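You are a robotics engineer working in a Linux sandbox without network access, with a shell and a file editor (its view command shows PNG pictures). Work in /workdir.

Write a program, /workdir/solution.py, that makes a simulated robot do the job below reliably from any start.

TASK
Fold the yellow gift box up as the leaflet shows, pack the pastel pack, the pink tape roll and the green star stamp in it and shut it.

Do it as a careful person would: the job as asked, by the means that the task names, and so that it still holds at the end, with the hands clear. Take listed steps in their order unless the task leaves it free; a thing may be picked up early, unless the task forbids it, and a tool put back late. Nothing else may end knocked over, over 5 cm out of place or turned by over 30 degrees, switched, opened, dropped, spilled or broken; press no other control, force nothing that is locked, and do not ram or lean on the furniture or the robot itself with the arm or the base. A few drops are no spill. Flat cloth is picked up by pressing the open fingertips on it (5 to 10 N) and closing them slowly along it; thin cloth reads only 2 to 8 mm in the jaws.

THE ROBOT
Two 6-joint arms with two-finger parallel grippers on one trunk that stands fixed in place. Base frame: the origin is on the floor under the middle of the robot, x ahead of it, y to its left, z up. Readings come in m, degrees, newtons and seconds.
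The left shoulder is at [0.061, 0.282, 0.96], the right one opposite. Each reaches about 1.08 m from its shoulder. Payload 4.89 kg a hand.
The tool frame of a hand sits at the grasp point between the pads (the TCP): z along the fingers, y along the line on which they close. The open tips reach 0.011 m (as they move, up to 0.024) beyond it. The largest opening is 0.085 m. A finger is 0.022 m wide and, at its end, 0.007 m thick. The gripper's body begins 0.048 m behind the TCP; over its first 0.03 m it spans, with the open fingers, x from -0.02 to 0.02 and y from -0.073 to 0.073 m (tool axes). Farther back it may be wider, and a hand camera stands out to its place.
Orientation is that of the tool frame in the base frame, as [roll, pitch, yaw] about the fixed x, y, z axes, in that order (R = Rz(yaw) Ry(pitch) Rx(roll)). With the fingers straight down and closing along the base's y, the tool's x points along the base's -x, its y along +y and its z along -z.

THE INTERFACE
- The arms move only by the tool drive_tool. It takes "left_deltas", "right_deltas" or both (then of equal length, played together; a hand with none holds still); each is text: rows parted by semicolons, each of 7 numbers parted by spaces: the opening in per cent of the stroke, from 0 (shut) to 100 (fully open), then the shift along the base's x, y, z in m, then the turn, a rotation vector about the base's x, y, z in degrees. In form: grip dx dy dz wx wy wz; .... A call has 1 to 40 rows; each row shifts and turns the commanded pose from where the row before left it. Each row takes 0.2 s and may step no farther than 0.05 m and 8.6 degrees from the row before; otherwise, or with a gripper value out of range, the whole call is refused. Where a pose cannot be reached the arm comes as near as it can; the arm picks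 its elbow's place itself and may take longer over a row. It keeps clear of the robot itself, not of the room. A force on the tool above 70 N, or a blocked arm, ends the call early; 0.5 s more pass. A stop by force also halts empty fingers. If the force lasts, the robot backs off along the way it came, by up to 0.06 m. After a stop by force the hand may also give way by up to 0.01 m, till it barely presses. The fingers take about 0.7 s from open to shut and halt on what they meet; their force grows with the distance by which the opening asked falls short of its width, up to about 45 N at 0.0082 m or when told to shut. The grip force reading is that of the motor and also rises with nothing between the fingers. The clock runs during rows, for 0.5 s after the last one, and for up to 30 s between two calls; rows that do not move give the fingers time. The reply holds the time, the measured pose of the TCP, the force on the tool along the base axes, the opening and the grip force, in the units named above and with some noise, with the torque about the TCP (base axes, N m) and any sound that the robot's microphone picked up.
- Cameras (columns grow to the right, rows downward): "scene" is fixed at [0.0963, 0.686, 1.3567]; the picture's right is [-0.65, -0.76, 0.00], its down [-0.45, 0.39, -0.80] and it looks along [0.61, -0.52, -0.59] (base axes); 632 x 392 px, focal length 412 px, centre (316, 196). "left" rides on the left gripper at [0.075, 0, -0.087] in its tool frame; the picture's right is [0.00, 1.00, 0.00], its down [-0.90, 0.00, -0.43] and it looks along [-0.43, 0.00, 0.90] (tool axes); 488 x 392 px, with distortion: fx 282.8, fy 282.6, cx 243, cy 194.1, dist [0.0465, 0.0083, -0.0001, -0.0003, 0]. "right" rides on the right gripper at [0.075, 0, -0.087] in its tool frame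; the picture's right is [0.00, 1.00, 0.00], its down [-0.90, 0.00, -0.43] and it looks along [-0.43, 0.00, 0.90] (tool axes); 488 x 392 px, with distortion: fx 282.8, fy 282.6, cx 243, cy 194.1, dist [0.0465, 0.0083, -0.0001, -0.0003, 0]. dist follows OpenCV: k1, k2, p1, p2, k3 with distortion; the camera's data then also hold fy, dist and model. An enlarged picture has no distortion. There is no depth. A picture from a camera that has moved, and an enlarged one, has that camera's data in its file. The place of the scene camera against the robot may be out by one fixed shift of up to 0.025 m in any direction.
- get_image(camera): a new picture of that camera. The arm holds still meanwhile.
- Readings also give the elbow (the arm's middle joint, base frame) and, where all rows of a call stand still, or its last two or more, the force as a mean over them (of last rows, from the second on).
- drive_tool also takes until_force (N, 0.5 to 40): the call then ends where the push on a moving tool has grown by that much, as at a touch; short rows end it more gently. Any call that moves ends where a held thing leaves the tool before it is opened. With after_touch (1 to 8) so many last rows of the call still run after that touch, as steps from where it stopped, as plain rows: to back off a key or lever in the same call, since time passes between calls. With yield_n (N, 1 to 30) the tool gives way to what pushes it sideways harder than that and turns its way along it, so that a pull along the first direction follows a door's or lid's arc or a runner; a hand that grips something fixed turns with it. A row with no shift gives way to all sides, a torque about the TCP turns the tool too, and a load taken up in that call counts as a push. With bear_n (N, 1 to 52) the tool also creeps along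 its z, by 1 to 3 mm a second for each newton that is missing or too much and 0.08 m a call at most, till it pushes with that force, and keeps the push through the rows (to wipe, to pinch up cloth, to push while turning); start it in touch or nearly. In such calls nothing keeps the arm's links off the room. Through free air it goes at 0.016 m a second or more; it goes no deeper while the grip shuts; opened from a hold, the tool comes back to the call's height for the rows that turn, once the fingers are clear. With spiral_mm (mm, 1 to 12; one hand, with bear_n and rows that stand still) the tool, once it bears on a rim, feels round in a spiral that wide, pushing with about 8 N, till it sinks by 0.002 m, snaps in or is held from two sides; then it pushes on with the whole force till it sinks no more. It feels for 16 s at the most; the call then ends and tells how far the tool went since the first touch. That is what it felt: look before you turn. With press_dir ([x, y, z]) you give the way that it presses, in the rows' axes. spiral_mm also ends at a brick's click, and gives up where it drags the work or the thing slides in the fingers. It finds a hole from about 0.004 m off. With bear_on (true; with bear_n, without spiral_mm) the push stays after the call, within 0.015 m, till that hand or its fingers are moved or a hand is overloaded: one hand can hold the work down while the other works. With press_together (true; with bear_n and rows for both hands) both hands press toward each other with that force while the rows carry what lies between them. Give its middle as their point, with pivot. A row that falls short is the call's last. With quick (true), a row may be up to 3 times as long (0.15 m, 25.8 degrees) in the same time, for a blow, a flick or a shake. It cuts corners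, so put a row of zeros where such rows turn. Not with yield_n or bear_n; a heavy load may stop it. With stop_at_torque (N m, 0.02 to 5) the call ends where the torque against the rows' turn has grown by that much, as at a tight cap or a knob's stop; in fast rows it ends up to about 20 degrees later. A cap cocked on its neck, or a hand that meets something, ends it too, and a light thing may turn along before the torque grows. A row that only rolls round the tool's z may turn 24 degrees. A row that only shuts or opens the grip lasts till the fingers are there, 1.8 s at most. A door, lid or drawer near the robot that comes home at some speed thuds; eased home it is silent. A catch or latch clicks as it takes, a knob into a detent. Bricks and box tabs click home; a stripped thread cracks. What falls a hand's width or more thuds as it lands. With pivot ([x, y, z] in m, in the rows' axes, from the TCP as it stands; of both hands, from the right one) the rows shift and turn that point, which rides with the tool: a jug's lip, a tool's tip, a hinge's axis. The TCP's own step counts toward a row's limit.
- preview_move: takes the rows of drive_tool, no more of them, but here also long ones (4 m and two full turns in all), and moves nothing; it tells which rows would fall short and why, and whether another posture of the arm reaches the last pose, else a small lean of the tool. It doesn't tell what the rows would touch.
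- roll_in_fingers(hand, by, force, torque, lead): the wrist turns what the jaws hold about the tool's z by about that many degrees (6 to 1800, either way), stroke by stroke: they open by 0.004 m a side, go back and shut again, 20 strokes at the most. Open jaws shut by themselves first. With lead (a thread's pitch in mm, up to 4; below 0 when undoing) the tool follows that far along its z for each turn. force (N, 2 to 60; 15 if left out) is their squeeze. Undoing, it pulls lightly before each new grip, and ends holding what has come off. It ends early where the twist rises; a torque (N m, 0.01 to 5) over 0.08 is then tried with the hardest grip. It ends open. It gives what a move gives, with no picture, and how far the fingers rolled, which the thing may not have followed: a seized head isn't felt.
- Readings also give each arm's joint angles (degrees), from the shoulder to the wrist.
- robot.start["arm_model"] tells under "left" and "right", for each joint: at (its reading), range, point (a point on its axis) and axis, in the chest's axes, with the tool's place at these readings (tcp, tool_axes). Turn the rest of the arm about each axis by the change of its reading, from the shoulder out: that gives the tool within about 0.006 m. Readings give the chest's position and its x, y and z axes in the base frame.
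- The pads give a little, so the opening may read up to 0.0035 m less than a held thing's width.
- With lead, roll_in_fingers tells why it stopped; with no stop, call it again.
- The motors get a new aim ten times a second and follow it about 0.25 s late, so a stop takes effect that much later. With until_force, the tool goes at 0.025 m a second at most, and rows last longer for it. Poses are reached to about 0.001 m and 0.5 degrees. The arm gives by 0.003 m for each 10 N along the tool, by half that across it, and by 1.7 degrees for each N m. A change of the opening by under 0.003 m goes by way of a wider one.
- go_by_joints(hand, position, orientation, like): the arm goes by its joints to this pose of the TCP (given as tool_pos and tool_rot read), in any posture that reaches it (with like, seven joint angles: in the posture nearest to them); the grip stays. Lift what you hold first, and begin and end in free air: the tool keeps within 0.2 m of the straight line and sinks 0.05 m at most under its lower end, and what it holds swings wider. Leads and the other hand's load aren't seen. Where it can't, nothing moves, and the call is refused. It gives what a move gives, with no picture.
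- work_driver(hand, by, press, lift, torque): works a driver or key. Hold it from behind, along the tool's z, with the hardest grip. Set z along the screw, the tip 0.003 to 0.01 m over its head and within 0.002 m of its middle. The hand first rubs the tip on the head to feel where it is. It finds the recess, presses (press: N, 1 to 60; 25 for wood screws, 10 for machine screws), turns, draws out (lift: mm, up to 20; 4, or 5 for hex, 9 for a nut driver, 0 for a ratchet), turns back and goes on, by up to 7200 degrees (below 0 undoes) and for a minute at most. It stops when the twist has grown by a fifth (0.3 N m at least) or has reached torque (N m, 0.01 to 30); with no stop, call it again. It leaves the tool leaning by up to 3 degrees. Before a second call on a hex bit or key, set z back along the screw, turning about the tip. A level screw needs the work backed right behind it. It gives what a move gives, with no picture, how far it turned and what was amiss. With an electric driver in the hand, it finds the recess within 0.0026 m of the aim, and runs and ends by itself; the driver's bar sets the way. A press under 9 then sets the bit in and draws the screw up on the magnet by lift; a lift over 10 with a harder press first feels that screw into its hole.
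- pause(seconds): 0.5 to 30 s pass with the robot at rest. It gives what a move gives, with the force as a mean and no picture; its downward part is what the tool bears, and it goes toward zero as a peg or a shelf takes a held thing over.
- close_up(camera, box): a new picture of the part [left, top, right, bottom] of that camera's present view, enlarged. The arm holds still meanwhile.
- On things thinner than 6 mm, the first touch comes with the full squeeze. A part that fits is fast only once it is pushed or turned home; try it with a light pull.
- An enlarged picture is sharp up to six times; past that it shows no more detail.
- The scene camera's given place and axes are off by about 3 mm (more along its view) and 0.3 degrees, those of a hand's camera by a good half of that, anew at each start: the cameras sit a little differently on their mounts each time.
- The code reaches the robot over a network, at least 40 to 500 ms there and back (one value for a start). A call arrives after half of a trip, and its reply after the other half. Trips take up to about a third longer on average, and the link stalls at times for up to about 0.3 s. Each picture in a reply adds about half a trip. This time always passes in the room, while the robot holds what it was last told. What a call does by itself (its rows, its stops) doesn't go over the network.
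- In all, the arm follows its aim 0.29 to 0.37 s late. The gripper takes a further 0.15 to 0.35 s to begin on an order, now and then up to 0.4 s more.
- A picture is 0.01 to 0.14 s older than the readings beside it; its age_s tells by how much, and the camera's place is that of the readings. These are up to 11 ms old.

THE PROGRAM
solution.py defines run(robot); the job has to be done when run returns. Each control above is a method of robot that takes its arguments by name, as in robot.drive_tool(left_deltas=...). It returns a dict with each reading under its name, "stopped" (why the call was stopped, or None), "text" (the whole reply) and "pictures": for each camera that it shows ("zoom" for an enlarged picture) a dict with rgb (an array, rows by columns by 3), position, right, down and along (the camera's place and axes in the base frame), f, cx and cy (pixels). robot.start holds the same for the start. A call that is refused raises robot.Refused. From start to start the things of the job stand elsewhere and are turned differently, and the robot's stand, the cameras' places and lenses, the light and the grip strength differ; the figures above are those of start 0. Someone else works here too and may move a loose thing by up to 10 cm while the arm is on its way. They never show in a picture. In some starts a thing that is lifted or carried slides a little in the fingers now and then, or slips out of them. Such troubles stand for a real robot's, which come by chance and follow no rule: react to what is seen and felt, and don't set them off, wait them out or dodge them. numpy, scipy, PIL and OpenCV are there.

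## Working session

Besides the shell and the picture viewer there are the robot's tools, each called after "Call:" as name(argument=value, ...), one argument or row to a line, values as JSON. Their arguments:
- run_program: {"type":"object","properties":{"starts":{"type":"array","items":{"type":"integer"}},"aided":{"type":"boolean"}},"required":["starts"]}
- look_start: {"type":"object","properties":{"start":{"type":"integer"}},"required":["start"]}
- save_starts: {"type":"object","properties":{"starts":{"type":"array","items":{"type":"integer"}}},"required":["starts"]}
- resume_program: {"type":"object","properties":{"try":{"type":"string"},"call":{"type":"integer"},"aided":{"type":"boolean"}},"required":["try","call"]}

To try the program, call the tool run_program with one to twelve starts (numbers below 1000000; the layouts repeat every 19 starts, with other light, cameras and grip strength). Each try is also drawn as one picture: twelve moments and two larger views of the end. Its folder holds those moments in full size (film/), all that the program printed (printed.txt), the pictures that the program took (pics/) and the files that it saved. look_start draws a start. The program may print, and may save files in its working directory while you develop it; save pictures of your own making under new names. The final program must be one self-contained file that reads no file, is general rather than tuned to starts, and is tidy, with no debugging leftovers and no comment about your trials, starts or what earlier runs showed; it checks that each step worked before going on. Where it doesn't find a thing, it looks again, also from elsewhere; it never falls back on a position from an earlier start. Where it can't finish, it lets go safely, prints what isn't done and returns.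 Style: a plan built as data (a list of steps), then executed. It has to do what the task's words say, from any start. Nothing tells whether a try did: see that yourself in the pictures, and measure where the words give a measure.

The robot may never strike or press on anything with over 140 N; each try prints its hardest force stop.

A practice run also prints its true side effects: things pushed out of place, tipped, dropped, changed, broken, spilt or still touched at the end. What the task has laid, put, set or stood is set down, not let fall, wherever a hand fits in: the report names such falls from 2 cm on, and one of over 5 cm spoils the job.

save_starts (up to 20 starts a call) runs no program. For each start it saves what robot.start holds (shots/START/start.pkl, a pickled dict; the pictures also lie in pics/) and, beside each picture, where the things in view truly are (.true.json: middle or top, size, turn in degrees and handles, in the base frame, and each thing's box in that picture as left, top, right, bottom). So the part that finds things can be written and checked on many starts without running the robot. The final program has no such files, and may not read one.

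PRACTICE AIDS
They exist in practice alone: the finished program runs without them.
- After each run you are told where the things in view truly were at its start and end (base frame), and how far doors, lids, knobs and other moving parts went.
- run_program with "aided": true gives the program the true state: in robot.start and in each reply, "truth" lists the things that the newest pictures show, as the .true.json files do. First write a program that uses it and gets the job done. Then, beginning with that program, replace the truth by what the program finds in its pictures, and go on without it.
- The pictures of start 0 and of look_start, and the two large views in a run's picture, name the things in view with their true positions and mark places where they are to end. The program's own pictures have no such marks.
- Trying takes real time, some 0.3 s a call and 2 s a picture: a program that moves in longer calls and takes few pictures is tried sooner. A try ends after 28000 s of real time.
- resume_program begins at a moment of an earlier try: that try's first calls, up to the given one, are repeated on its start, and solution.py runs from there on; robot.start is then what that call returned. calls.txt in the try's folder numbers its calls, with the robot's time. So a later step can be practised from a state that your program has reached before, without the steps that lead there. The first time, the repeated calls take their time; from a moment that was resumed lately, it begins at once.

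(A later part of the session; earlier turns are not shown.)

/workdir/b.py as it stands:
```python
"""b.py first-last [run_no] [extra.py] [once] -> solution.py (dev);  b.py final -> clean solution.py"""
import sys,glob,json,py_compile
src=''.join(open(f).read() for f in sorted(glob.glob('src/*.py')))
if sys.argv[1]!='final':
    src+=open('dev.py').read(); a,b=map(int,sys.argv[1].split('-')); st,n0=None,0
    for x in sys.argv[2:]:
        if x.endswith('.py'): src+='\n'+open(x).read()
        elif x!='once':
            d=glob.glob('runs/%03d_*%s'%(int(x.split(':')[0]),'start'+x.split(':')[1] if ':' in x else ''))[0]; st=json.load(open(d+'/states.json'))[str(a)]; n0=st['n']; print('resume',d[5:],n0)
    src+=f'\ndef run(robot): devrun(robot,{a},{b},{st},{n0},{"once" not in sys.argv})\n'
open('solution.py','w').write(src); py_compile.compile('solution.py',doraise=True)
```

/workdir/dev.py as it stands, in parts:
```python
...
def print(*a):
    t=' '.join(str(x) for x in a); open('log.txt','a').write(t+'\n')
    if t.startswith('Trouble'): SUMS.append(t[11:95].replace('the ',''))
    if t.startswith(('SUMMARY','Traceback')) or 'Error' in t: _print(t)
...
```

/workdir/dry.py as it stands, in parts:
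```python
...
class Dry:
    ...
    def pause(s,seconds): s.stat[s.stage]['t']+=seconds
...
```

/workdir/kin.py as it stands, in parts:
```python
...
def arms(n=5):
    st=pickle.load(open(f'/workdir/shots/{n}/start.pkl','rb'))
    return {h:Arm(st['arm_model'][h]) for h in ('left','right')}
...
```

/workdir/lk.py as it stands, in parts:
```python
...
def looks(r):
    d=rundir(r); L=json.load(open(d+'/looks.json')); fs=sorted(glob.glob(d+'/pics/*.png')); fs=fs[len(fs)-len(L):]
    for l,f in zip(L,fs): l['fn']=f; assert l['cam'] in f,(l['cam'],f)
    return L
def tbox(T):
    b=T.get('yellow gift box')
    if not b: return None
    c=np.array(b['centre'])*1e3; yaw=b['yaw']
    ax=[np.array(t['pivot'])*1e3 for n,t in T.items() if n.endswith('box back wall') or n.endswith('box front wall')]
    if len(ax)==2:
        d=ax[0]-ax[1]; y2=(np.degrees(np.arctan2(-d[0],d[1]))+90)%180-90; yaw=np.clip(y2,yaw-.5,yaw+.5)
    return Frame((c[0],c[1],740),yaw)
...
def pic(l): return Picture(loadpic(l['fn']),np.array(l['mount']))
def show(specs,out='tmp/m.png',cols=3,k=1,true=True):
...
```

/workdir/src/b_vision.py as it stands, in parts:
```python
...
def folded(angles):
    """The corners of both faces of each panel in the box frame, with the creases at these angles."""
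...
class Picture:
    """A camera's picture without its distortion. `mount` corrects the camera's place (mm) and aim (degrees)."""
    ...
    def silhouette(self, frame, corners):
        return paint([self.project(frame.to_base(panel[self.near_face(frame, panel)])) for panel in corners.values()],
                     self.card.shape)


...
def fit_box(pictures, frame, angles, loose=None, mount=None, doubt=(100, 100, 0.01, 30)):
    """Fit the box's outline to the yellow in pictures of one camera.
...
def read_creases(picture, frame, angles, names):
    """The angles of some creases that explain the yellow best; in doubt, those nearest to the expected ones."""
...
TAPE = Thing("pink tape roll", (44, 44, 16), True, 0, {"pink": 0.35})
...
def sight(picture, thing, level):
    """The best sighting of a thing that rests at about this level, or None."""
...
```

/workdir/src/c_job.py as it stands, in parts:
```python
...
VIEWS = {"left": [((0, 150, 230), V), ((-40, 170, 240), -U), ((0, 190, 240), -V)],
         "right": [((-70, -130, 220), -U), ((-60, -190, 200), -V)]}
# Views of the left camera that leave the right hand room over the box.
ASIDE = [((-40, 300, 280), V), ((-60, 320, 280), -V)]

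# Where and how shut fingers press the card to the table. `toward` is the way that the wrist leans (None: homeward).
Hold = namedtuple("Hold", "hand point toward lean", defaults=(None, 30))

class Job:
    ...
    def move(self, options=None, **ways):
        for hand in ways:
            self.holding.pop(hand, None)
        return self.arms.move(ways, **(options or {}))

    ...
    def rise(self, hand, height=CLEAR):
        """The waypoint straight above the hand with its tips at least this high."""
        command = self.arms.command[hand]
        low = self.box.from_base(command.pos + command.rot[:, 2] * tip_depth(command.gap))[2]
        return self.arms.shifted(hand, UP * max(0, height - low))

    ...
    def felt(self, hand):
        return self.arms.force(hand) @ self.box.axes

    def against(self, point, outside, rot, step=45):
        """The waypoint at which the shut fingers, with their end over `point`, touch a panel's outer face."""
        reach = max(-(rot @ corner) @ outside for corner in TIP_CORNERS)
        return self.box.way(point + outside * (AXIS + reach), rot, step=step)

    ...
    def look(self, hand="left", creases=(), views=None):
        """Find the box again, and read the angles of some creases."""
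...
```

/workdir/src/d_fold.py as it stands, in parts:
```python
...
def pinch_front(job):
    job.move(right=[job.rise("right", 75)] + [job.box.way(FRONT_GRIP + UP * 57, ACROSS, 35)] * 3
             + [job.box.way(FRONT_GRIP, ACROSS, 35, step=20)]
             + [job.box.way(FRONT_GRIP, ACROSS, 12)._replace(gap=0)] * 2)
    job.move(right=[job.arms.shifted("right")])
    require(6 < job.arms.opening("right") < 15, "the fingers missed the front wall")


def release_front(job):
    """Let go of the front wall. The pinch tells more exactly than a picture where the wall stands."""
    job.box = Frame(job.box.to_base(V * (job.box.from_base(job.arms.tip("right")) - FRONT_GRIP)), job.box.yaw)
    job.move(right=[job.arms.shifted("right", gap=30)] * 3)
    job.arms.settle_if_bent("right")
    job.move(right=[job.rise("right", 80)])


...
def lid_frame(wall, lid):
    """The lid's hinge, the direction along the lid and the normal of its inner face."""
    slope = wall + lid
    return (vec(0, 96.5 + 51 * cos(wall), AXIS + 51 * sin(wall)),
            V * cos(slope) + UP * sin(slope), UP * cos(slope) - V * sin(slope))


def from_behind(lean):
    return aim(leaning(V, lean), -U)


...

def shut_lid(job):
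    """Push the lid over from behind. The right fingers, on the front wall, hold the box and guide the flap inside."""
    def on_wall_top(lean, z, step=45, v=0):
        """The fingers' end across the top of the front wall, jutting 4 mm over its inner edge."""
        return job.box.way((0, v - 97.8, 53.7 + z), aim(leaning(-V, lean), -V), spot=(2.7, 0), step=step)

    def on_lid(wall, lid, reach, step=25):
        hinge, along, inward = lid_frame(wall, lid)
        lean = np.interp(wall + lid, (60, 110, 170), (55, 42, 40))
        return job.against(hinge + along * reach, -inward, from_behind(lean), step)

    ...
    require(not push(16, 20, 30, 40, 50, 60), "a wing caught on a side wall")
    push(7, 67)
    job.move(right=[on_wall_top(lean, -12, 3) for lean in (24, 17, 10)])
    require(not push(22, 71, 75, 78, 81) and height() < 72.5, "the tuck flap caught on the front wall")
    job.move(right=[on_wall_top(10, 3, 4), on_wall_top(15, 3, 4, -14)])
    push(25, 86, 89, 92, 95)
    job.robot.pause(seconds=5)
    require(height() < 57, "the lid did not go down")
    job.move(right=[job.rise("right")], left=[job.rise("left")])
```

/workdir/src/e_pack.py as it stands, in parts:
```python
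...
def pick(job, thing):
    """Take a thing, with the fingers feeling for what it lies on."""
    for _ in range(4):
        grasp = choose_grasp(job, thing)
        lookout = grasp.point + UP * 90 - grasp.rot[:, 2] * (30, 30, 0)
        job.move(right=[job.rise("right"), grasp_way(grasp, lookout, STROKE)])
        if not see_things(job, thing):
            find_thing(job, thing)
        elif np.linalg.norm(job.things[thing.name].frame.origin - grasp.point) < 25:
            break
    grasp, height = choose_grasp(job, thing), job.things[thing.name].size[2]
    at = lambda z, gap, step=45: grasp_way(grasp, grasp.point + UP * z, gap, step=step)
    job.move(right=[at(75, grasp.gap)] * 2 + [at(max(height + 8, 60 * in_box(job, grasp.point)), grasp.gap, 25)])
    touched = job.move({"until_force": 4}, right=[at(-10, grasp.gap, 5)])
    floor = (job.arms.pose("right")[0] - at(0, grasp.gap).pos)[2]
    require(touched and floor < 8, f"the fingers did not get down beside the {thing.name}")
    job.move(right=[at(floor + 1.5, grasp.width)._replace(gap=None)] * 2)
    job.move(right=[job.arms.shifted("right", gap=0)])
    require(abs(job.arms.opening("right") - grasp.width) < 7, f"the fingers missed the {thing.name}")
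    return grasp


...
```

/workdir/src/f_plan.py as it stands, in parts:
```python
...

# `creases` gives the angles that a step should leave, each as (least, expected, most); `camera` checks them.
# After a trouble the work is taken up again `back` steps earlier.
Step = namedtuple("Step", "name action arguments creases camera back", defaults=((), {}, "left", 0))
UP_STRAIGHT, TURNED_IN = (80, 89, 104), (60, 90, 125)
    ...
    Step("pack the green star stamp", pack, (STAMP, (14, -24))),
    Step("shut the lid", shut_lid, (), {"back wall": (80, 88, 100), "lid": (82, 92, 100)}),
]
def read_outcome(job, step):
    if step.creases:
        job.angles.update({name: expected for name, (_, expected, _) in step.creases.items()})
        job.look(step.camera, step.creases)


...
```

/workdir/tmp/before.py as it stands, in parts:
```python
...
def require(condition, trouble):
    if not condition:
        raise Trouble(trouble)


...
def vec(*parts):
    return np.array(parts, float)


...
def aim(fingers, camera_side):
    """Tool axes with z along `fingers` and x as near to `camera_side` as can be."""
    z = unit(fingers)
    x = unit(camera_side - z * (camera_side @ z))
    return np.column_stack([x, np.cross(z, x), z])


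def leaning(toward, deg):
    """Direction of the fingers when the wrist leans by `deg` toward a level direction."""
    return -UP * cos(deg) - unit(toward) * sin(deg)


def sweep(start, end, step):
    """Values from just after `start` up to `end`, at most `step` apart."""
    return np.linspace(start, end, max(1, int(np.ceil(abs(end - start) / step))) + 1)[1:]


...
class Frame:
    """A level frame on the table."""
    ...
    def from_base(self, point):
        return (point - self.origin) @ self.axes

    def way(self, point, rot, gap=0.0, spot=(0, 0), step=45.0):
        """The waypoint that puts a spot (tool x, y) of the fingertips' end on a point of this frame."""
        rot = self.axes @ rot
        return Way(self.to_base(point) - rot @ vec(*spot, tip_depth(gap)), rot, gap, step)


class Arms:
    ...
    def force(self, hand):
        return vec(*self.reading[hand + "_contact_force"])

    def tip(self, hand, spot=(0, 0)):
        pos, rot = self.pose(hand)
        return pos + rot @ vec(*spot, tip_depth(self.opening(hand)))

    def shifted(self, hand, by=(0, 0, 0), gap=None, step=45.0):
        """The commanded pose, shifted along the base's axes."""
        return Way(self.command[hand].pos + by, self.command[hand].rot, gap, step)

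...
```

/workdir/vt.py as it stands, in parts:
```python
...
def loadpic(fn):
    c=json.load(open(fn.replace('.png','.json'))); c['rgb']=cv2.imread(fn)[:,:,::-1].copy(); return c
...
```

```bash
cd /workdir; cat > tmp/miss.py <<'E'
import sys; sys.path.insert(0,'/workdir')
from vt import *
for d in ('053_start101','053_start106','054_start116','054_start118','054_start112','054_start114'):
    fs=sorted(glob.glob('/workdir/runs/%s/pics/*_right.png'%d))[-10:]
    print(d)
    for f in fs:
        c=loadpic(f); p=Picture(c); s=sight(p,TAPE,745)
        a=np.array(c['along'])[:2]; a/=np.linalg.norm(a)
        print('  ',f[-13:],np.round(np.array(c['position'])*1e3),'toward',np.round(-a,2).tolist(),s and (np.round(s.frame.origin[:2],1),round(s.score,2),s.size))
E
python3 tmp/miss.py
```

```text
053_start101
   209_right.png [ 690. -356.  903.] toward [-0.1, -1.0] (array([ 700.8, -146.3]), 0.82, (44, 44, 16))
   224_right.png [ 594.  184. 1007.] toward [-0.98, -0.22] None
   228_right.png [ 622. -201. 1110.] toward [-1.0, -0.0] (array([ 700. , -151.5]), 0.93, (44, 44, 16))
   230_right.png [ 594. -207.  903.] toward [-0.86, -0.5] (array([ 701.2, -150. ]), 0.79, (44, 44, 16))
   246_right.png [ 625. -199. 1111.] toward [-1.0, -0.0] (array([ 683. , -218.4]), 0.94, (44, 44, 16))
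   248_right.png [ 573. -246.  902.] toward [-0.97, -0.26] (array([ 684.7, -216.4]), 0.77, (44, 44, 16))
   263_right.png [ 722.   53. 1009.] toward [0.2, -0.98] (array([675.4, 157.2]), 0.83, (44, 44, 16))
   267_right.png [ 684.  -19. 1072.] toward [-1.0, 0.0] (array([675.9, 146.6]), 0.81, (44, 16, 44))
   269_right.png [ 701. -199.  902.] toward [-0.43, -0.9] None
   283_right.png [ 718.   54. 1009.] toward [0.21, -0.98] (array([675.5, 157. ]), 0.83, (44, 44, 16))
053_start106
   202_right.png [ 716. -133.  903.] toward [-0.23, 0.97] None
   217_right.png [ 598.  180. 1007.] toward [-0.98, -0.18] None
   222_right.png [ 624. -202. 1110.] toward [-1.0, -0.0] (array([ 706.5, -158.6]), 0.93, (44, 44, 16))
   224_right.png [ 594. -189.  902.] toward [-0.97, -0.26] (array([ 707.8, -158.7]), 0.83, (44, 44, 16))
   239_right.png [ 625. -201. 1110.] toward [-1.0, -0.0] (array([ 760.9, -204.6]), 0.92, (44, 44, 16))
   241_right.png [ 650. -235.  900.] toward [-0.97, -0.26] (array([ 762.7, -203.2]), 0.84, (44, 44, 16))
   255_right.png [ 721.   45. 1008.] toward [0.2, -0.98] (array([676.9, 149.9]), 0.85, (44, 44, 16))
   259_right.png [ 685.  -18. 1072.] toward [-1.0, -0.01] (array([675.4, 150.9]), 0.83, (44, 44, 16))
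   261_right.png [616. -81. 902.] toward [-1.0, -0.01] None
   275_right.png [ 722.   45. 1007.] toward [0.2, -0.98] (array([677.1, 149.7]), 0.84, (44, 44, 16))
054_start116
   203_right.png [588. -67. 903.] toward [-1.0, 0.0] (array([800.5, -56. ]), 0.93, (44, 44, 16))
   218_right.png [ 593.  195. 1009.] toward [-0.98, -0.21] None
   222_right.png [ 682.  -21. 1072.] toward [-1.0, 0.0] (array([797. , -57.2]), 0.93, (44, 44, 16))
   224_right.png [ 694. -116.  902.] toward [-0.87, -0.5] (array([795.1, -56.4]), 0.81, (44, 44, 16))
   240_right.png [ 686.  -20. 1072.] toward [-1.0, 0.0] (array([740.2, -87.1]), 0.94, (44, 44, 16))
   242_right.png [ 642. -148.  904.] toward [-0.86, -0.5] (array([739.2, -84.2]), 0.83, (44, 44, 16))
   257_right.png [ 721.   65. 1008.] toward [0.22, -0.98] (array([672.3, 167.8]), 0.85, (44, 44, 16))
   261_right.png [ 685.  -20. 1071.] toward [-1.0, -0.0] (array([674.2, 162.3]), 0.81, (44, 16, 44))
   263_right.png [750. -73. 903.] toward [-0.94, 0.34] None
   277_right.png [ 721.   63. 1010.] toward [0.22, -0.98] (array([672.7, 167.5]), 0.86, (44, 44, 16))
054_start118
   199_right.png [ 738. -133.  903.] toward [-0.82, 0.57] None
   214_right.png [ 596.  172. 1008.] toward [-0.97, -0.22] None
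   218_right.png [ 625. -202. 1109.] toward [-1.0, -0.01] (array([ 752., -154.]), 0.9, (44, 44, 16))
   220_right.png [ 641. -184.  902.] toward [-0.97, -0.26] (array([ 751.4, -154.9]), 0.77, (44, 44, 16))
   236_right.png [ 625. -200. 1111.] toward [-1.0, -0.01] (array([ 800.7, -201.6]), 0.9, (44, 44, 16))
   238_right.png [ 692. -232.  902.] toward [-0.96, -0.26] (array([ 799.8, -201.7]), 0.75, (44, 44, 16))
   252_right.png [ 722.   42. 1008.] toward [0.22, -0.98] (array([676.7, 143.6]), 0.83, (44, 44, 16))
   256_right.png [ 685.  -19. 1073.] toward [-1.0, 0.0] (array([674.9, 137.5]), 0.81, (44, 16, 44))
   258_right.png [ 641. -164.  904.] toward [-0.82, -0.57] None
   272_right.png [ 723.   43. 1008.] toward [0.22, -0.98] (array([677. , 143.8]), 0.83, (44, 44, 16))
054_start112
   133_right.png [ 564.   49. 1072.] toward [-1.0, 0.02] (array([ 849.8, -263.2]), 0.89, (44, 44, 16))
   202_right.png [ 626. -197. 1113.] toward [-1.0, 0.0] (array([ 848.2, -260.8]), 0.9, (44, 44, 16))
   204_right.png [ 839. -286.  903.] toward [0.26, -0.97] None
   219_right.png [ 588.  172. 1008.] toward [-0.98, -0.22] None
   223_right.png [ 687. -380. 1071.] toward [-1.0, -0.0] (array([ 847.4, -258. ]), 0.9, (44, 44, 16))
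   225_right.png [ 737. -288.  901.] toward [-0.96, -0.26] (array([ 846.5, -260.3]), 0.83, (44, 44, 16))
   239_right.png [ 715.   42. 1009.] toward [0.21, -0.98] (array([667.6, 146.1]), 0.84, (44, 44, 16))
   244_right.png [ 686. -380. 1072.] toward [-1.0, 0.01] None
   246_right.png [ 704. -318.  902.] toward [-1.0, 0.09] None
   260_right.png [ 715.   40. 1007.] toward [0.21, -0.98] (array([667.9, 146. ]), 0.84, (44, 44, 16))
054_start114
   134_right.png [ 571.  181. 1068.] toward [-1.0, 0.03] (array([ 947.2, -110.3]), 0.92, (44, 44, 16))
   202_right.png [ 625. -201. 1111.] toward [-1.0, 0.01] (array([ 944.8, -102.4]), 0.88, (44, 44, 16))
   204_right.png [ 736. -128.  903.] toward [-1.0, -0.09] (array([ 945.1, -102.7]), 0.93, (44, 44, 16))
   219_right.png [ 596.  195. 1008.] toward [-0.98, -0.19] None
   224_right.png [ 683.  -18. 1072.] toward [-1.0, -0.0] (array([ 944.6, -105.5]), 0.92, (44, 44, 16))
   226_right.png [ 832. -134.  902.] toward [-0.97, -0.26] (array([ 941.3, -102.4]), 0.91, (44, 44, 16))
   240_right.png [ 719.   59. 1008.] toward [0.17, -0.98] (array([674.1, 161.2]), 0.86, (44, 44, 16))
   244_right.png [ 686.  -18. 1072.] toward [-1.0, 0.01] (array([675.3, 156. ]), 0.82, (44, 16, 44))
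   246_right.png [ 889. -115.  900.] toward [-0.96, 0.26] None
   261_right.png [ 721.   58. 1009.] toward [0.19, -0.98] (array([674.1, 161. ]), 0.85, (44, 44, 16))
```

```bash
cd /workdir; python3 - <<'E'
import re
def sub(fn,a,b):
    s=open(fn).read(); assert s.count(a)==1,(fn,a,s.count(a)); open(fn,'w').write(s.replace(a,b))
sub('src/c_job.py','''ASIDE = [((-40, 300, 280), V), ((-60, 320, 280), -V)]
''','''ASIDE = [((-40, 300, 280), V), ((-60, 320, 280), -V)]
# Views of the left camera for the lid's place; in the first, the fingers hide nothing of the shut box.
OVER_LID = [((0, 110, 280), -U), *VIEWS["left"]]
''')
s=open('src/d_fold.py').read()
i=s.index('def shut_lid(job):'); j=s.index('    job.move(right=[job.rise("right")], left=[job.rise("left")])\n',i)
new='''def push_lid(job, force, *lids):
    """Push the lid through these angles over the upright back wall; tells whether that took more than the force."""
    ways = [on_lid(job, 92, lid, np.interp(lid, (10, 50, 67), (30, 55, 85)), 10) for lid in lids]
    return job.move({"until_force": force}, left=ways)


def lid_height(job):
    return job.box.from_base(job.arms.tip("left"))[2]


def tuck_lid(job):
    """Push the lid over from behind. The right fingers, on the front wall, hold the box and guide the flap inside."""
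    def on_wall_top(lean, z, step=45, v=0):
        """The fingers' end across the top of the front wall, jutting 4 mm over its inner edge."""
        return job.box.way((0, v - 97.8, 53.7 + z), aim(leaning(-V, lean), -V), spot=(2.7, 0), step=step)

    behind = lambda v, z, step=45: job.box.way((0, v, z), from_behind(55), step=step)
    job.move(left=[job.rise("left", 260), behind(380, 260)])
    pinch_front(job)
    release_front(job)
    job.move(right=[on_wall_top(30, 40), on_wall_top(30, 8)] + [on_wall_top(30, -12, 3, 1)] * 3)
    require(job.felt("right")[2] > 10, "the fingers missed the top of the front wall")
    job.move(left=[behind(380, 28), behind(290, 28, 25)])
    # The back wall has to stand before the lid bends, or the wings land on the ears; so the finger nears the crease.
    job.move(left=[on_lid(job, wall, wall / 12, 150 + wall / 4) for wall in sweep(13, 75, 7)]
             + [on_lid(job, 75, 6, 30), on_lid(job, 92, 10, 30, 8)])
    require(not push_lid(job, 16, 20, 30, 40, 50, 60), "a wing caught on a side wall")
    push_lid(job, 7, 67)
    job.move(right=[on_wall_top(lean, -12, 3) for lean in (24, 17, 10)])
    require(not push_lid(job, 22, 71, 75, 78, 81) and lid_height(job) < 72.5, "the tuck flap caught on the front wall")
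    job.move(right=[on_wall_top(10, 3, 4), on_wall_top(15, 3, 4, -14)])


def shut_lid(job):
    """Tuck the lid in, unless it is in already, and press it home."""
    if job.angles["lid"] > 20:
        job.look(creases=("back wall", "lid"), views=OVER_LID)
    else:
        job.look(views=ASIDE)
    if job.angles["back wall"] + job.angles["lid"] < 172:
        tuck_lid(job)
    else:
        job.move(left=[on_lid(job, 92, 67, 85)])
    push_lid(job, 25, 86, 89, 92, 95)
    job.robot.pause(seconds=5)
    require(lid_height(job) < 57, "the lid did not go down")
'''
new='''def on_lid(job, wall, lid, reach, step=25):
    """The waypoint of the left fingers on the lid's outer face, `reach` from its crease."""
    hinge, along, inward = lid_frame(wall, lid)
    lean = np.interp(wall + lid, (60, 110, 170), (55, 42, 40))
    return job.against(hinge + along * reach, -inward, from_behind(lean), step)


'''+new
open('src/d_fold.py','w').write(s[:i]+new+s[j:])
sub('src/e_pack.py','''    job.move(right=[job.arms.shifted("right", gap=0)])
''','''    job.move(right=[job.arms.shifted("right", gap=grasp.width - 12)])
''')
sub('src/f_plan.py','''Step = namedtuple("Step", "name action arguments creases camera back", defaults=((), {}, "left", 0))''',
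'''Step = namedtuple("Step", "name action arguments creases camera views back", defaults=((), {}, "left", None, 0))''')
sub('src/f_plan.py','''# `creases` gives the angles that a step should leave, each as (least, expected, most); `camera` checks them.
# After a trouble the work is taken up again `back` steps earlier.''','''# `creases` gives the angles that a step should leave, each as (least, expected, most); `camera` checks them,
# from its usual views or from `views`. After a trouble the work is taken up again `back` steps earlier.''')
sub('src/f_plan.py','''"lid": (82, 92, 100)}),''','''"lid": (82, 92, 100)}, views=OVER_LID),''')
sub('src/f_plan.py','job.look(step.camera, step.creases)','job.look(step.camera, step.creases, step.views)')
E
diff <(cat bak/053/*_*.py 2>/dev/null || true) <(cat src/*.py) | head -150; ls bak/053; awk 'length>120' src/*.py; cat dry.py | head -60
```

```text
506a507,508
> # Views of the left camera for the lid's place; in the first, the fingers hide nothing of the shut box.
> OVER_LID = [((0, 110, 280), -U), *VIEWS["left"]]
935c937,954
< def shut_lid(job):
---
> def on_lid(job, wall, lid, reach, step=25):
>     """The waypoint of the left fingers on the lid's outer face, `reach` from its crease."""
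>     hinge, along, inward = lid_frame(wall, lid)
>     lean = np.interp(wall + lid, (60, 110, 170), (55, 42, 40))
>     return job.against(hinge + along * reach, -inward, from_behind(lean), step)
> 
> 
> def push_lid(job, force, *lids):
>     """Push the lid through these angles over the upright back wall; tells whether that took more than the force."""
>     ways = [on_lid(job, 92, lid, np.interp(lid, (10, 50, 67), (30, 55, 85)), 10) for lid in lids]
>     return job.move({"until_force": force}, left=ways)
> 
> 
> def lid_height(job):
>     return job.box.from_base(job.arms.tip("left"))[2]
> 
> 
> def tuck_lid(job):
941,949d959
<     def on_lid(wall, lid, reach, step=25):
<         hinge, along, inward = lid_frame(wall, lid)
<         lean = np.interp(wall + lid, (60, 110, 170), (55, 42, 40))
<         return job.against(hinge + along * reach, -inward, from_behind(lean), step)
< 
<     def push(force, *lids):
<         ways = [on_lid(92, lid, np.interp(lid, (10, 50, 67), (30, 55, 85)), 10) for lid in lids]
<         return job.move({"until_force": force}, left=ways)
< 
951,952d960
<     height = lambda: job.box.from_base(job.arms.tip("left"))[2]
<     job.look(creases=("back wall", "lid") if job.angles["lid"] > 20 else (), views=ASIDE + VIEWS["left"])
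960,963c968,971
<     job.move(left=[on_lid(wall, wall / 12, 150 + wall / 4) for wall in sweep(13, 75, 7)]
<              + [on_lid(75, 6, 30), on_lid(92, 10, 30, 8)])
<     require(not push(16, 20, 30, 40, 50, 60), "a wing caught on a side wall")
<     push(7, 67)
---
>     job.move(left=[on_lid(job, wall, wall / 12, 150 + wall / 4) for wall in sweep(13, 75, 7)]
>              + [on_lid(job, 75, 6, 30), on_lid(job, 92, 10, 30, 8)])
>     require(not push_lid(job, 16, 20, 30, 40, 50, 60), "a wing caught on a side wall")
>     push_lid(job, 7, 67)
965c973
<     require(not push(22, 71, 75, 78, 81) and height() < 72.5, "the tuck flap caught on the front wall")
---
>     require(not push_lid(job, 22, 71, 75, 78, 81) and lid_height(job) < 72.5, "the tuck flap caught on the front wall")
967c975,987
<     push(25, 86, 89, 92, 95)
---
> 
> 
> def shut_lid(job):
>     """Tuck the lid in, unless it is in already, and press it home."""
>     if job.angles["lid"] > 20:
>         job.look(creases=("back wall", "lid"), views=OVER_LID)
>     else:
>         job.look(views=ASIDE)
>     if job.angles["back wall"] + job.angles["lid"] < 172:
>         tuck_lid(job)
>     else:
>         job.move(left=[on_lid(job, 92, 67, 85)])
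>     push_lid(job, 25, 86, 89, 92, 95)
969c989
<     require(height() < 57, "the lid did not go down")
---
>     require(lid_height(job) < 57, "the lid did not go down")
1087c1107
<     job.move(right=[job.arms.shifted("right", gap=0)])
---
>     job.move(right=[job.arms.shifted("right", gap=grasp.width - 12)])
1143,1145c1163,1165
< # `creases` gives the angles that a step should leave, each as (least, expected, most); `camera` checks them.
< # After a trouble the work is taken up again `back` steps earlier.
< Step = namedtuple("Step", "name action arguments creases camera back", defaults=((), {}, "left", 0))
---
> # `creases` gives the angles that a step should leave, each as (least, expected, most); `camera` checks them,
> # from its usual views or from `views`. After a trouble the work is taken up again `back` steps earlier.
> Step = namedtuple("Step", "name action arguments creases camera views back", defaults=((), {}, "left", None, 0))
1170c1190
<     Step("shut the lid", shut_lid, (), {"back wall": (80, 88, 100), "lid": (82, 92, 100)}),
---
>     Step("shut the lid", shut_lid, (), {"back wall": (80, 88, 100), "lid": (82, 92, 100)}, views=OVER_LID),
1177c1197
<         job.look(step.camera, step.creases)
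---
>         job.look(step.camera, step.creases, step.views)
a_core.py
b_vision.py
c_job.py
d_fold.py
e_pack.py
f_plan.py
solution.py
import sys,pickle,json,numpy as np,importlib.util
from scipy.spatial.transform import Rotation as Rot
from kin import *
class Dry:
    is_dry=True
    class Refused(Exception): pass
    def __init__(s,n,box=None):
        s.start=pickle.load(open(f'shots/{n}/start.pkl','rb')); s.A=arms(n); s.q={h:s.A[h].at.copy() for h in s.A}
        T={t['name']:t for c in ('scene','left','right') for t in json.load(open(f'shots/{n}/pics/000_{c}.true.json'))['things']}
        if box: T={k:v for k,v in T.items() if 'pivot' not in v}; T['yellow gift box'].update(centre=[box[0]/1e3,box[1]/1e3,.741],yaw=box[2])
        s.start['truth']=list(T.values()); s.p={h:s.A[h].fk(s.q[h])[:2] for h in s.A}; s.g={h:100 for h in s.A}; s.t=0; s.stat={}; s.stage=''
    def pause(s,seconds): s.stat[s.stage]['t']+=seconds
    def drive_tool(s,left_deltas=None,right_deltas=None,**kw):
        rows={h:[np.array(r.split(),float) for r in d.split(';')] for h,d in (('left',left_deltas),('right',right_deltas)) if d}
        st=s.stat.setdefault(s.stage,dict(gap=999,el=999,w2=999,fail=0,t=0))
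        for k in range(len(list(rows.values())[0])):
            for h in rows:
                r=rows[h][k]; assert np.linalg.norm(r[1:4])<=.05; p,R=s.p[h]; s.p[h]=(p+r[1:4]*1e3,Rot.from_rotvec(np.radians(r[4:])).as_matrix()@R); s.g[h]=r[0]
                s.q[h],ok=s.A[h].ik(*s.p[h],s.q[h],40)
                if not ok: st['fail']+=1; st['why']=(h,np.round(s.q[h]).tolist())
                st['el']=min(st['el'],s.q[h][2]); st['w2']=min(st['w2'],abs(s.q[h][4]),170-abs(s.q[h][4]))
            g,w=gap(*[capsules(s.A[h],s.q[h],s.g[h]) for h in s.A],True)
            if g<st['gap']: st['gap']=g; st['pair']=tuple(map(int,w))
            st['t']+=.2
        st['t']+=1.2
        r=dict(s.start,stopped=None,text='')
        for h in s.A:
            r[h+'_tool_pos']=s.p[h][0]/1e3; r[h+'_tool_rot']=Rot.from_matrix(s.p[h][1]).as_euler('xyz',degrees=True); r[h+'_gripper_width']=s.g[h]*.00085
            r[h+'_joint angles']=np.insert(s.q[h],2,0)
        return r
if __name__=='__main__':
    sp=importlib.util.spec_from_file_location('sol','solution.py'); m=importlib.util.module_from_spec(sp); sp.loader.exec_module(m)
    cases=[(int(a),None) for a in sys.argv[1:]] or [(n,None) for n in (0,1,5,7,8,9,12,16)]+[(1,(835,290,-15)),(8,(835,50,20)),(8,(680,50,25))]
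    R={}
    for n,b in cases:
        d=Dry(n,b); m.run(d)
        for k,v in d.stat.items(): R.setdefault(k,[]).append(v)
    print(' '*19,*['%-8s'%(n if not b else 'x') for n,b in cases])
    for k,vs in R.items():
        w=min(vs,key=lambda v:v['gap'])
        print('%-19s'%k,*['%3.0f/%-3.0f%s'%(v['gap'],v['el'],'!' if v['fail'] else ' ') for v in vs],w.get('pair'),'w2 %.0f t %.0f'%(min(v['w2'] for v in vs),vs[0]['t']),*[v['why'] for v in vs if v['fail']][:1])
```

```bash
cd /workdir; python3 b.py 0-19 && python3 dry.py 2>&1 | tail -6; rm -f log.txt
cat > ex/force_retry.py <<'E'
_req=require; _N=Counter()
def require(c,t):
    _N[t]+=1
    if _N[t]==1 and t.startswith(('a wing caught','the lid did not')): c=False
    _req(c,t)
E
python3 b.py 19-19 50:86 ex/force_retry.py
```

```text
14 fold far wing in 154/50   154/50   157/71   154/52   154/52   156/66   157/65   153/52   155/46   153/52   156/71   (7, 4) w2 44 t 36
15 fold tuck flap i  41/89    41/89    43/102   41/89    41/89    43/99    43/98    41/89    42/87    41/89    43/102  (5, 5) w2 17 t 26
16 pack pastel pack 154/30   154/31   156/55   154/36   154/36   155/47   155/44   153/36   155/19   153/36   155/55   (7, 4) w2 68 t 36
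17 pack pink tape r 173/30   174/31   173/55   173/36   173/36   172/47   173/44   173/36   173/19   173/36   173/55   (7, 4) w2 70 t 33
18 pack green star  222/27   222/41   222/63   222/45   222/45   221/49   221/49   222/45   222/34   221/45   221/63   (7, 4) w2 68 t 35
19 shut lid          68/41    68/41    68/63    68/45    67/45    67/56    67/54    67/45    68/34    67/45    68/63   (8, 7) w2 39 t 54
resume 050_start86 230
```

Call:
resume_program(
  try="050_start86",
  call=230,
  aided=true,
)

```text
start 86: the program ran to its end; ended at 740 s after 44 calls; force stops 0; side effects: none; picture: runs/055_start86/film.png
truly, at the start (base frame, m): yellow gift box middle [0.719, 0.244, 0.741], turned 4.0 degrees; pastel pack middle [0.668, -0.173, 0.754], turned 138.0 degrees; yellow gift box inside top [0.719, 0.246, 0.743], turned 4.0 degrees; pink tape roll middle [0.721, -0.098, 0.754], turned 132.0 degrees; green star stamp middle [0.793, -0.083, 0.755], turned 120.0 degrees; yellow gift box left back ear middle [0.584, 0.357, 0.741], turned to 0.0 degrees (shut 90.0, open 0.0); yellow gift box left lid wing middle [0.586, 0.478, 0.741], turned to 0.0 degrees (shut 90.0, open 0.0); yellow gift box back wall middle [0.711, 0.366, 0.741], turned to -0.0 degrees (shut 90.0, open 0.0); yellow gift box left side middle [0.592, 0.235, 0.741], turned to 0.0 degrees (shut 90.0, open 0.0); yellow gift box lid middle [0.703, 0.483, 0.741], turned to 0.0 degrees (shut 90.0, open 0.0); yellow gift box lid flap middle [0.695, 0.595, 0.741], turned to 0.0 degrees (shut 90.0, open 0.0); wooden board middle [0.716, -0.129, 0.745], turned 132.0 degrees; yellow gift box left front ear middle [0.6, 0.113, 0.741], turned to -0.0 degrees (shut 90.0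, open 0.0); yellow gift box right back ear middle [0.837, 0.374, 0.741], turned to 0.0 degrees (shut 90.0, open 0.0); yellow gift box right lid wing middle [0.819, 0.494, 0.741], turned to 0.0 degrees (shut 90.0, open 0.0); yellow gift box front wall middle [0.727, 0.122, 0.741], turned to -0.0 degrees (shut 90.0, open 0.0)
truly, at the end (base frame, m): yellow gift box middle [0.675, 0.182, 0.741], turned 13.0 degrees; pastel pack middle [0.674, 0.229, 0.751], turned 101.0 degrees; yellow gift box inside top [0.675, 0.184, 0.743], turned 13.0 degrees; pink tape roll middle [0.637, 0.151, 0.751], turned 116.0 degrees; green star stamp middle [0.691, 0.164, 0.752], turned 103.0 degrees; yellow gift box lid flap middle [0.636, 0.353, 0.96], turned to 77.3 degrees (shut 90.0, open 0.0); yellow gift box lid middle [0.639, 0.342, 0.863], turned to 28.9 degrees (shut 90.0, open 0.0); yellow gift box right lid wing middle [0.734, 0.346, 0.872], turned to 99.2 degrees (shut 90.0, open 0.0); yellow gift box left lid wing middle [0.549, 0.303, 0.872], turned to 93.8 degrees (shut 90.0, open 0.0); yellow gift box back wall middle [0.649, 0.295, 0.759], turned to 42.4 degrees (shut 90.0, open 0.0); yellow gift box left back ear middle [0.583, 0.256, 0.767], turned to 91.8 degrees (shut 90.0, open 0.0); yellow gift box right back ear middle [0.726, 0.288, 0.767], turned to 93.0 degrees (shut 90.0, open 0.0); yellow gift box left side middle [0.576, 0.16, 0.767], turned to 90.1 degrees (shut 90.0, open 0.0); yellow gift box right side middle [0.774, 0.205, 0.767], turned to 89.3 degrees (shut 90.0, open 0.0); yellow gift box wall top middle [0.696, 0.091, 0.793], turned to 87.0 degrees (shut 90.0, open 0.0); yellow gift box inner wall middle [0.695, 0.095, 0.768], turned to 92.2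 degrees (shut 90.0, open 0.0)
truly, parts that move: yellow gift box left back ear turns from 90 (shut) to 0 (open) degrees: 0 at the start, -55.6 to 156.9 on the way, 91.8 at the end; yellow gift box left lid wing turns from 90 (shut) to 0 (open) degrees: 0 at the start, 0 to 158.6 on the way, 93.8 at the end; yellow gift box back wall turns from 90 (shut) to 0 (open) degrees: -0 at the start, -0.6 to 90.6 on the way, 42.4 at the end; yellow gift box left side turns from 90 (shut) to 0 (open) degrees: 0 at the start, 0 to 153.9 on the way, 90.1 at the end; yellow gift box lid turns from 90 (shut) to 0 (open) degrees: 0 at the start, -1.4 to 61 on the way, 28.9 at the end; yellow gift box lid flap turns from 90 (shut) to 0 (open) degrees: 0 at the start, -3.4 to 134.1 on the way, 77.3 at the end; yellow gift box left front ear turns from 90 (shut) to 0 (open) degrees: -0 at the start, -55.7 to 152.5 on the way, 89.6 at the end; yellow gift box right back ear turns from 90 (shut) to 0 (open) degrees: 0 at the start, -38.8 to 160.3 on the way, 93 at the end
SUMMARY t739 rt157 ["'shut lid': a wing caught on a side wall", "'shut lid': box is not to be seen", "'shut lid': box is not to be seen", 'GAVE UP']
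```

```bash
cd /workdir; cat runs/055_start86/log.txt | cut -c1-200; python3 - <<'E'
from lk import *
L=looks('55:86'); print([(l['n'],l['cam']) for l in L])
show([('55:86',l['n']) for l in L[1:7]],cols=3)
E
```

```text
== 19 shut the lid #230 t0
> look l moved1.0 154/0.84 154/0.85 #231 err[-1 1.2 -0] -0.3 | fw=89 iw=91 nbe=92 nfe=90 nwg=94 ns=90 lf=78 fbe=93 ffe=90 fs=89 wt=88
#233 t636 r[0.8 -92.8 18.7] F[1 -0 1] w9.4
#234 t637 r[0.8 -92.8 18.8] F[1 0 -0] w9.4
#237 t647 r[0.9 -94.6 54] F[-6 -2 20] w0.0
#239 t658 l[-0.5 93.3 83.5] F[2 2 0] w0.1
#240 t661 l[-0.7 32 90.1] F[-0 2 1] w0.1
Trouble in 'shut the lid': a wing caught on a side wall
#244 t669 r[1.9 -94.7 53.1] F[-4 -1 20] w0.0
> look l moved4.4 223/0.57 99/0.35 199/0.76 195/0.75 #248 err[-1 -4.5 -0] -0.1 bw~57 l~11 | l=29 fwg=99
== 19 shut the lid #248 t676
> look l moved0.0 126/0.62 0/0.00 #252 err[-1 -4.5 -0] -0.1 |
Trouble in 'shut the lid': the box is not to be seen
> look l moved5.5 246/0.61 102/0.43 199/0.75 198/0.74 86/0.34 98/0.37 79/0.95 #262 err[-1.7 0.8 -0] +0.0 bw~57 l~11 | bw=42 l=29
== 19 shut the lid #262 t711
> look l moved0.0 124/0.63 126/0.62 0/0.00 #266 err[-1.6 0.8 -0] -0.2 |
Trouble in 'shut the lid': the box is not to be seen
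> look l moved4.9 181/0.60 53/0.25 195/0.74 196/0.74 #274 err[-0.8 -4 -0] -0.2 bw~55 l~13 | bw=42 l=29
SUMMARY t739 rt157 ["'shut lid': a wing caught on a side wall", "'shut lid': box is not to be seen", "'shut lid': box is not to be seen", 'GAVE UP']
[(231, 'left'), (248, 'left'), (250, 'left'), (252, 'left'), (260, 'left'), (262, 'left'), (264, 'left'), (266, 'left'), (274, 'left')]
```

View /workdir/tmp/m.png

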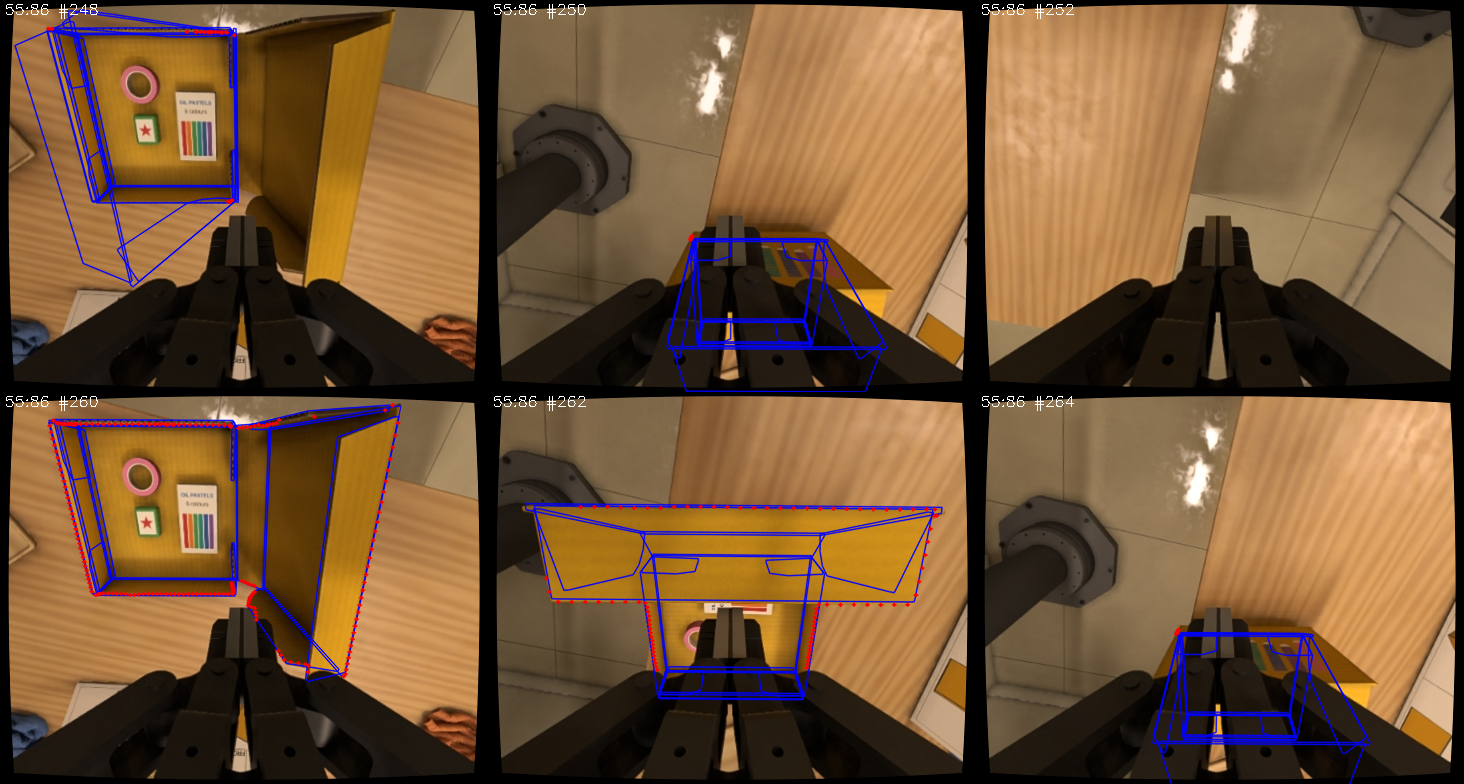

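```bash
cd /workdir; cat ev.py; cat > tmp/val.py <<'E'
import sys; sys.path.insert(0,'/workdir')
from lk import *
L=looks('55:86')
for l in L:
    if l['n'] not in (248,260,274): continue
    p=pic(l); f=Frame(l['box'][:3],l['box'][3]); a=l['angles']; names=('back wall','lid')
    exp=vec(88,92)
    def merit(t): return np.sum(p.card*p.silhouette(f,folded({**a,**dict(zip(names,t))})))-4*np.sum(abs(t-exp))
    print(l['n'],[ (bw,max((round(merit(vec(bw,li))),li) for li in range(60-bw,80-bw))) for bw in range(34,62,4)])
    t0=time.time(); best=max((exp+c for c in product(range(-96,49,8),repeat=2)),key=merit); out=[best]
    for ch in [(-8,-4,0,4,8)]*2+[(-4,-2,0,2,4)]*3+[(-1,0,1)]:
        best=max((best+c for c in product(ch,repeat=2)),key=merit); out.append(best)
    print(out,time.time()-t0)
E
python3 tmp/val.py
```

```text
"""ev.py runs... : refit all logged looks offline"""
from lk import *
import sys,collections
from multiprocessing import Pool
def job(a):
    r,l=a; f=tbox(l['T'])
    if f is None or not l['box'] or l['cam']=='scene': return None
    p=pic(l); b=Frame(l['box'][:3],l['box'][3]); out=[]
    for lock in (3,0.4):
        locked=('front wall','near side','far side','wall top','inner wall') if l['angles']['inner wall'] else ()
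        ang=dict(l['angles'])
        if locked and lock<1: ang.update({'front wall':89.5,'near side':90,'far side':89.5})
        loose={n:(lock if n in locked else 3) for n,a in ang.items() if a}
        ft=fit_box([p],b,ang,loose); out+=[*f.from_base(ft.frame.origin)[:2],ft.frame.yaw-f.yaw,ft.share]
    return (l['step'],l['cam']),out,r,l['n']
if __name__=='__main__':
    R=[d[5:8]+':'+d.split('start')[1] for a in sys.argv[1:] for d in sorted(glob.glob('runs/%s*'%a))]
    res=[x for x in Pool(8).map(job,[(r,l) for r in R for l in looks(r) if l['step']>=10 and not (16<=l['step']<=18 and l['cam']=='right')]) if x]
    G=collections.defaultdict(list)
    for k,o,r,n in res: G[k].append(o)
    np.set_printoptions(precision=2,suppress=True,linewidth=200)
    for k in sorted(G):
        A=np.array(G[k]); A=A[A[:,3]>.6]; print(k,len(G[k]),len(A),'mean',A.mean(0),'sd',A.std(0)[[0,1,4,5]],'minshare %.2f'%A[:,7].min())
248 [(34, (47080, 39)), (38, (46970, 35)), (42, (47464, 30)), (46, (47092, 26)), (50, (47380, 21)), (54, (47103, 16)), (58, (46813, 11))]
[array([64.,  4.]), array([64.,  4.]), array([64.,  4.]), array([64.,  4.]), array([64.,  4.]), array([64.,  4.]), array([64.,  4.])] 0.6092514991760254
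260 [(34, (46966, 37)), (38, (47281, 33)), (42, (47021, 29)), (46, (47383, 24)), (50, (47015, 19)), (54, (46849, 15)), (58, (46858, 10))]
[array([56., 12.]), array([56., 12.]), array([56., 12.]), array([56., 12.]), array([56., 12.]), array([56., 12.]), array([57., 11.])] 0.6734051704406738
274 [(34, (47079, 39)), (38, (47094, 34)), (42, (47589, 30)), (46, (47108, 25)), (50, (47252, 21)), (54, (47095, 16)), (58, (46766, 11))]
[array([64.,  4.]), array([64.,  4.]), array([64.,  4.]), array([64.,  4.]), array([64.,  4.]), array([64.,  4.]), array([64.,  4.])] 0.6725056171417236
```

```bash
cd /workdir; cat > tmp/val.py <<'E'
import sys; sys.path.insert(0,'/workdir')
from lk import *
L=looks('55:86'); T=[tbox(l['T']) for l in L if l['n']==260][0]
for l in L:
    if l['n'] not in (248,260,262,274): continue
    p=pic(l); f=Frame(l['box'][:3],l['box'][3]); a=l['angles']; names=('back wall','lid')
    r=read_creases(p,f,a,names)
    for d in (3,10,20,40):
        loose={n:d if n in names else 3 for n,x in a.items() if x}
        ft=fit_box([p],f,r,loose)
        r2=read_creases(p,ft.frame,{**ft.angles,**{n:a[n] for n in names}},names)
        print(l['n'],d,[round(r[n]) for n in names],[round(ft.angles[n]) for n in names],[round(r2[n]) for n in names],ft.matched,round(ft.share,2),T.from_base(ft.frame.origin))
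E
python3 tmp/val.py
```

```text
248 3 [64, 4] [63, 3] [57, 11] 199 0.76 [-1.  -4.5 -0. ]
248 10 [64, 4] [63, 3] [57, 11] 195 0.74 [-1.  -4.5 -0. ]
248 20 [64, 4] [40, 31] [59, 9] 195 0.78 [-0.9 -3.4 -0. ]
248 40 [64, 4] [37, 34] [58, 10] 200 0.72 [-0.9 -4.  -0. ]
260 3 [57, 11] [56, 12] [58, 10] 199 0.75 [-0.8 -4.1 -0. ]
260 10 [57, 11] [52, 17] [58, 10] 200 0.73 [-0.9 -4.2 -0. ]
260 20 [57, 11] [42, 29] [59, 9] 195 0.75 [-0.7 -3.5 -0. ]
260 40 [57, 11] [40, 31] [59, 9] 207 0.8 [-0.7 -3.3 -0. ]
262 3 [51, 17] [51, 18] [57, 11] 79 0.95 [-1.7  0.8 -0. ]
262 10 [51, 17] [49, 22] [60, 8] 81 0.96 [-1.6  3.  -0. ]
262 20 [51, 17] [44, 30] [33, 43] 84 0.97 [-0.2  7.8 -0. ]
262 40 [51, 17] [42, 32] [36, 40] 85 0.98 [-0.2 10.1 -0. ]
274 3 [64, 4] [63, 4] [55, 13] 195 0.74 [-0.8 -4.1 -0. ]
274 10 [64, 4] [55, 13] [53, 15] 194 0.72 [-1.  -4.7 -0. ]
274 20 [64, 4] [40, 31] [58, 10] 193 0.74 [-0.9 -2.5 -0. ]
274 40 [64, 4] [40, 31] [58, 10] 192 0.73 [-0.9 -2.5 -0. ]
```

```bash
cd /workdir; python3 - <<'E'
def sub(fn,a,b):
    s=open(fn).read(); assert s.count(a)==1,(fn,a,s.count(a)); open(fn,'w').write(s.replace(a,b))
sub('src/d_fold.py','''    if job.angles["lid"] > 20:
        job.look(creases=("back wall", "lid"), views=OVER_LID)
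    else:
        job.look(views=ASIDE)
    if job.angles["back wall"] + job.angles["lid"] < 172:
''','''    slope = lambda: job.angles["back wall"] + job.angles["lid"]
    if slope() > 45:
        job.look(creases=("back wall", "lid"), views=OVER_LID)
    else:
        job.look(views=ASIDE + VIEWS["left"])
    if slope() < 172:
''')
E
python3 b.py 19-19 50:86 ex/force_retry.py
```

```text
resume 050_start86 230
```

Call:
resume_program(
  try="050_start86",
  call=230,
  aided=true,
)

```text
start 86: the program ran to its end; ended at 789 s after 51 calls; force stops 0; side effects: none; picture: runs/056_start86/film.png
truly, at the start (base frame, m): yellow gift box middle [0.719, 0.244, 0.741], turned 4.0 degrees; pastel pack middle [0.668, -0.173, 0.754], turned 138.0 degrees; yellow gift box inside top [0.719, 0.246, 0.743], turned 4.0 degrees; pink tape roll middle [0.721, -0.098, 0.754], turned 132.0 degrees; green star stamp middle [0.793, -0.083, 0.755], turned 120.0 degrees; yellow gift box left back ear middle [0.584, 0.357, 0.741], turned to 0.0 degrees (shut 90.0, open 0.0); yellow gift box left lid wing middle [0.586, 0.478, 0.741], turned to 0.0 degrees (shut 90.0, open 0.0); yellow gift box back wall middle [0.711, 0.366, 0.741], turned to -0.0 degrees (shut 90.0, open 0.0); yellow gift box left side middle [0.592, 0.235, 0.741], turned to 0.0 degrees (shut 90.0, open 0.0); yellow gift box lid middle [0.703, 0.483, 0.741], turned to 0.0 degrees (shut 90.0, open 0.0); yellow gift box lid flap middle [0.695, 0.595, 0.741], turned to 0.0 degrees (shut 90.0, open 0.0); wooden board middle [0.716, -0.129, 0.745], turned 132.0 degrees; yellow gift box left front ear middle [0.6, 0.113, 0.741], turned to -0.0 degrees (shut 90.0, open 0.0); yellow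 gift box right back ear middle [0.837, 0.374, 0.741], turned to 0.0 degrees (shut 90.0, open 0.0); yellow gift box right lid wing middle [0.819, 0.494, 0.741], turned to 0.0 degrees (shut 90.0, open 0.0); yellow gift box front wall middle [0.727, 0.122, 0.741], turned to -0.0 degrees (shut 90.0, open 0.0)
truly, at the end (base frame, m): yellow gift box inside top [0.676, 0.183, 0.743], turned 13.0 degrees; yellow gift box wall top middle [0.697, 0.09, 0.793], turned to 86.5 degrees (shut 90.0, open 0.0); yellow gift box lid middle [0.674, 0.188, 0.789], turned to 94.4 degrees (shut 90.0, open 0.0); yellow gift box back wall middle [0.654, 0.276, 0.767], turned to 87.7 degrees (shut 90.0, open 0.0); yellow gift box front wall middle [0.698, 0.087, 0.767], turned to 89.4 degrees (shut 90.0, open 0.0); yellow gift box inner wall middle [0.696, 0.094, 0.768], turned to 92.7 degrees (shut 90.0, open 0.0); yellow gift box lid flap middle [0.695, 0.098, 0.765], turned to 85.4 degrees (shut 90.0, open 0.0); yellow gift box left front ear middle [0.627, 0.074, 0.767], turned to 89.6 degrees (shut 90.0, open 0.0); yellow gift box left lid wing middle [0.582, 0.164, 0.769], turned to 93.8 degrees (shut 90.0, open 0.0); yellow gift box right lid wing middle [0.766, 0.207, 0.769], turned to 99.2 degrees (shut 90.0, open 0.0); yellow gift box left side middle [0.577, 0.159, 0.767], turned to 90.1 degrees (shut 90.0, open 0.0); yellow gift box right side middle [0.775, 0.204, 0.767], turned to 89.6 degrees (shut 90.0, open 0.0); wooden board middle [0.716, -0.129, 0.745], turned 132.0 degrees
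truly, parts that move: yellow gift box left back ear turns from 90 (shut) to 0 (open) degrees: 0 at the start, 0 to 93.8 on the way, 89.8 at the end; yellow gift box left lid wing turns from 90 (shut) to 0 (open) degrees: 0 at the start, 0 to 93.9 on the way, 93.8 at the end; yellow gift box back wall turns from 90 (shut) to 0 (open) degrees: -0 at the start, -0 to 90.6 on the way, 87.7 at the end; yellow gift box left side turns from 90 (shut) to 0 (open) degrees: 0 at the start, 0 to 90.1 on the way, 90.1 at the end; yellow gift box lid turns from 90 (shut) to 0 (open) degrees: 0 at the start, 0 to 94.4 on the way, 94.4 at the end; yellow gift box lid flap turns from 90 (shut) to 0 (open) degrees: 0 at the start, 0 to 102.2 on the way, 85.4 at the end; yellow gift box left front ear turns from 90 (shut) to 0 (open) degrees: -0 at the start, -0 to 89.7 on the way, 89.6 at the end; yellow gift box right back ear turns from 90 (shut) to 0 (open) degrees: 0 at the start, 0 to 93.9 on the way, 89.5 at the end
SUMMARY t788 rt251 ["'shut lid': a wing caught on a side wall", "'shut lid': lid did not go down"]
```

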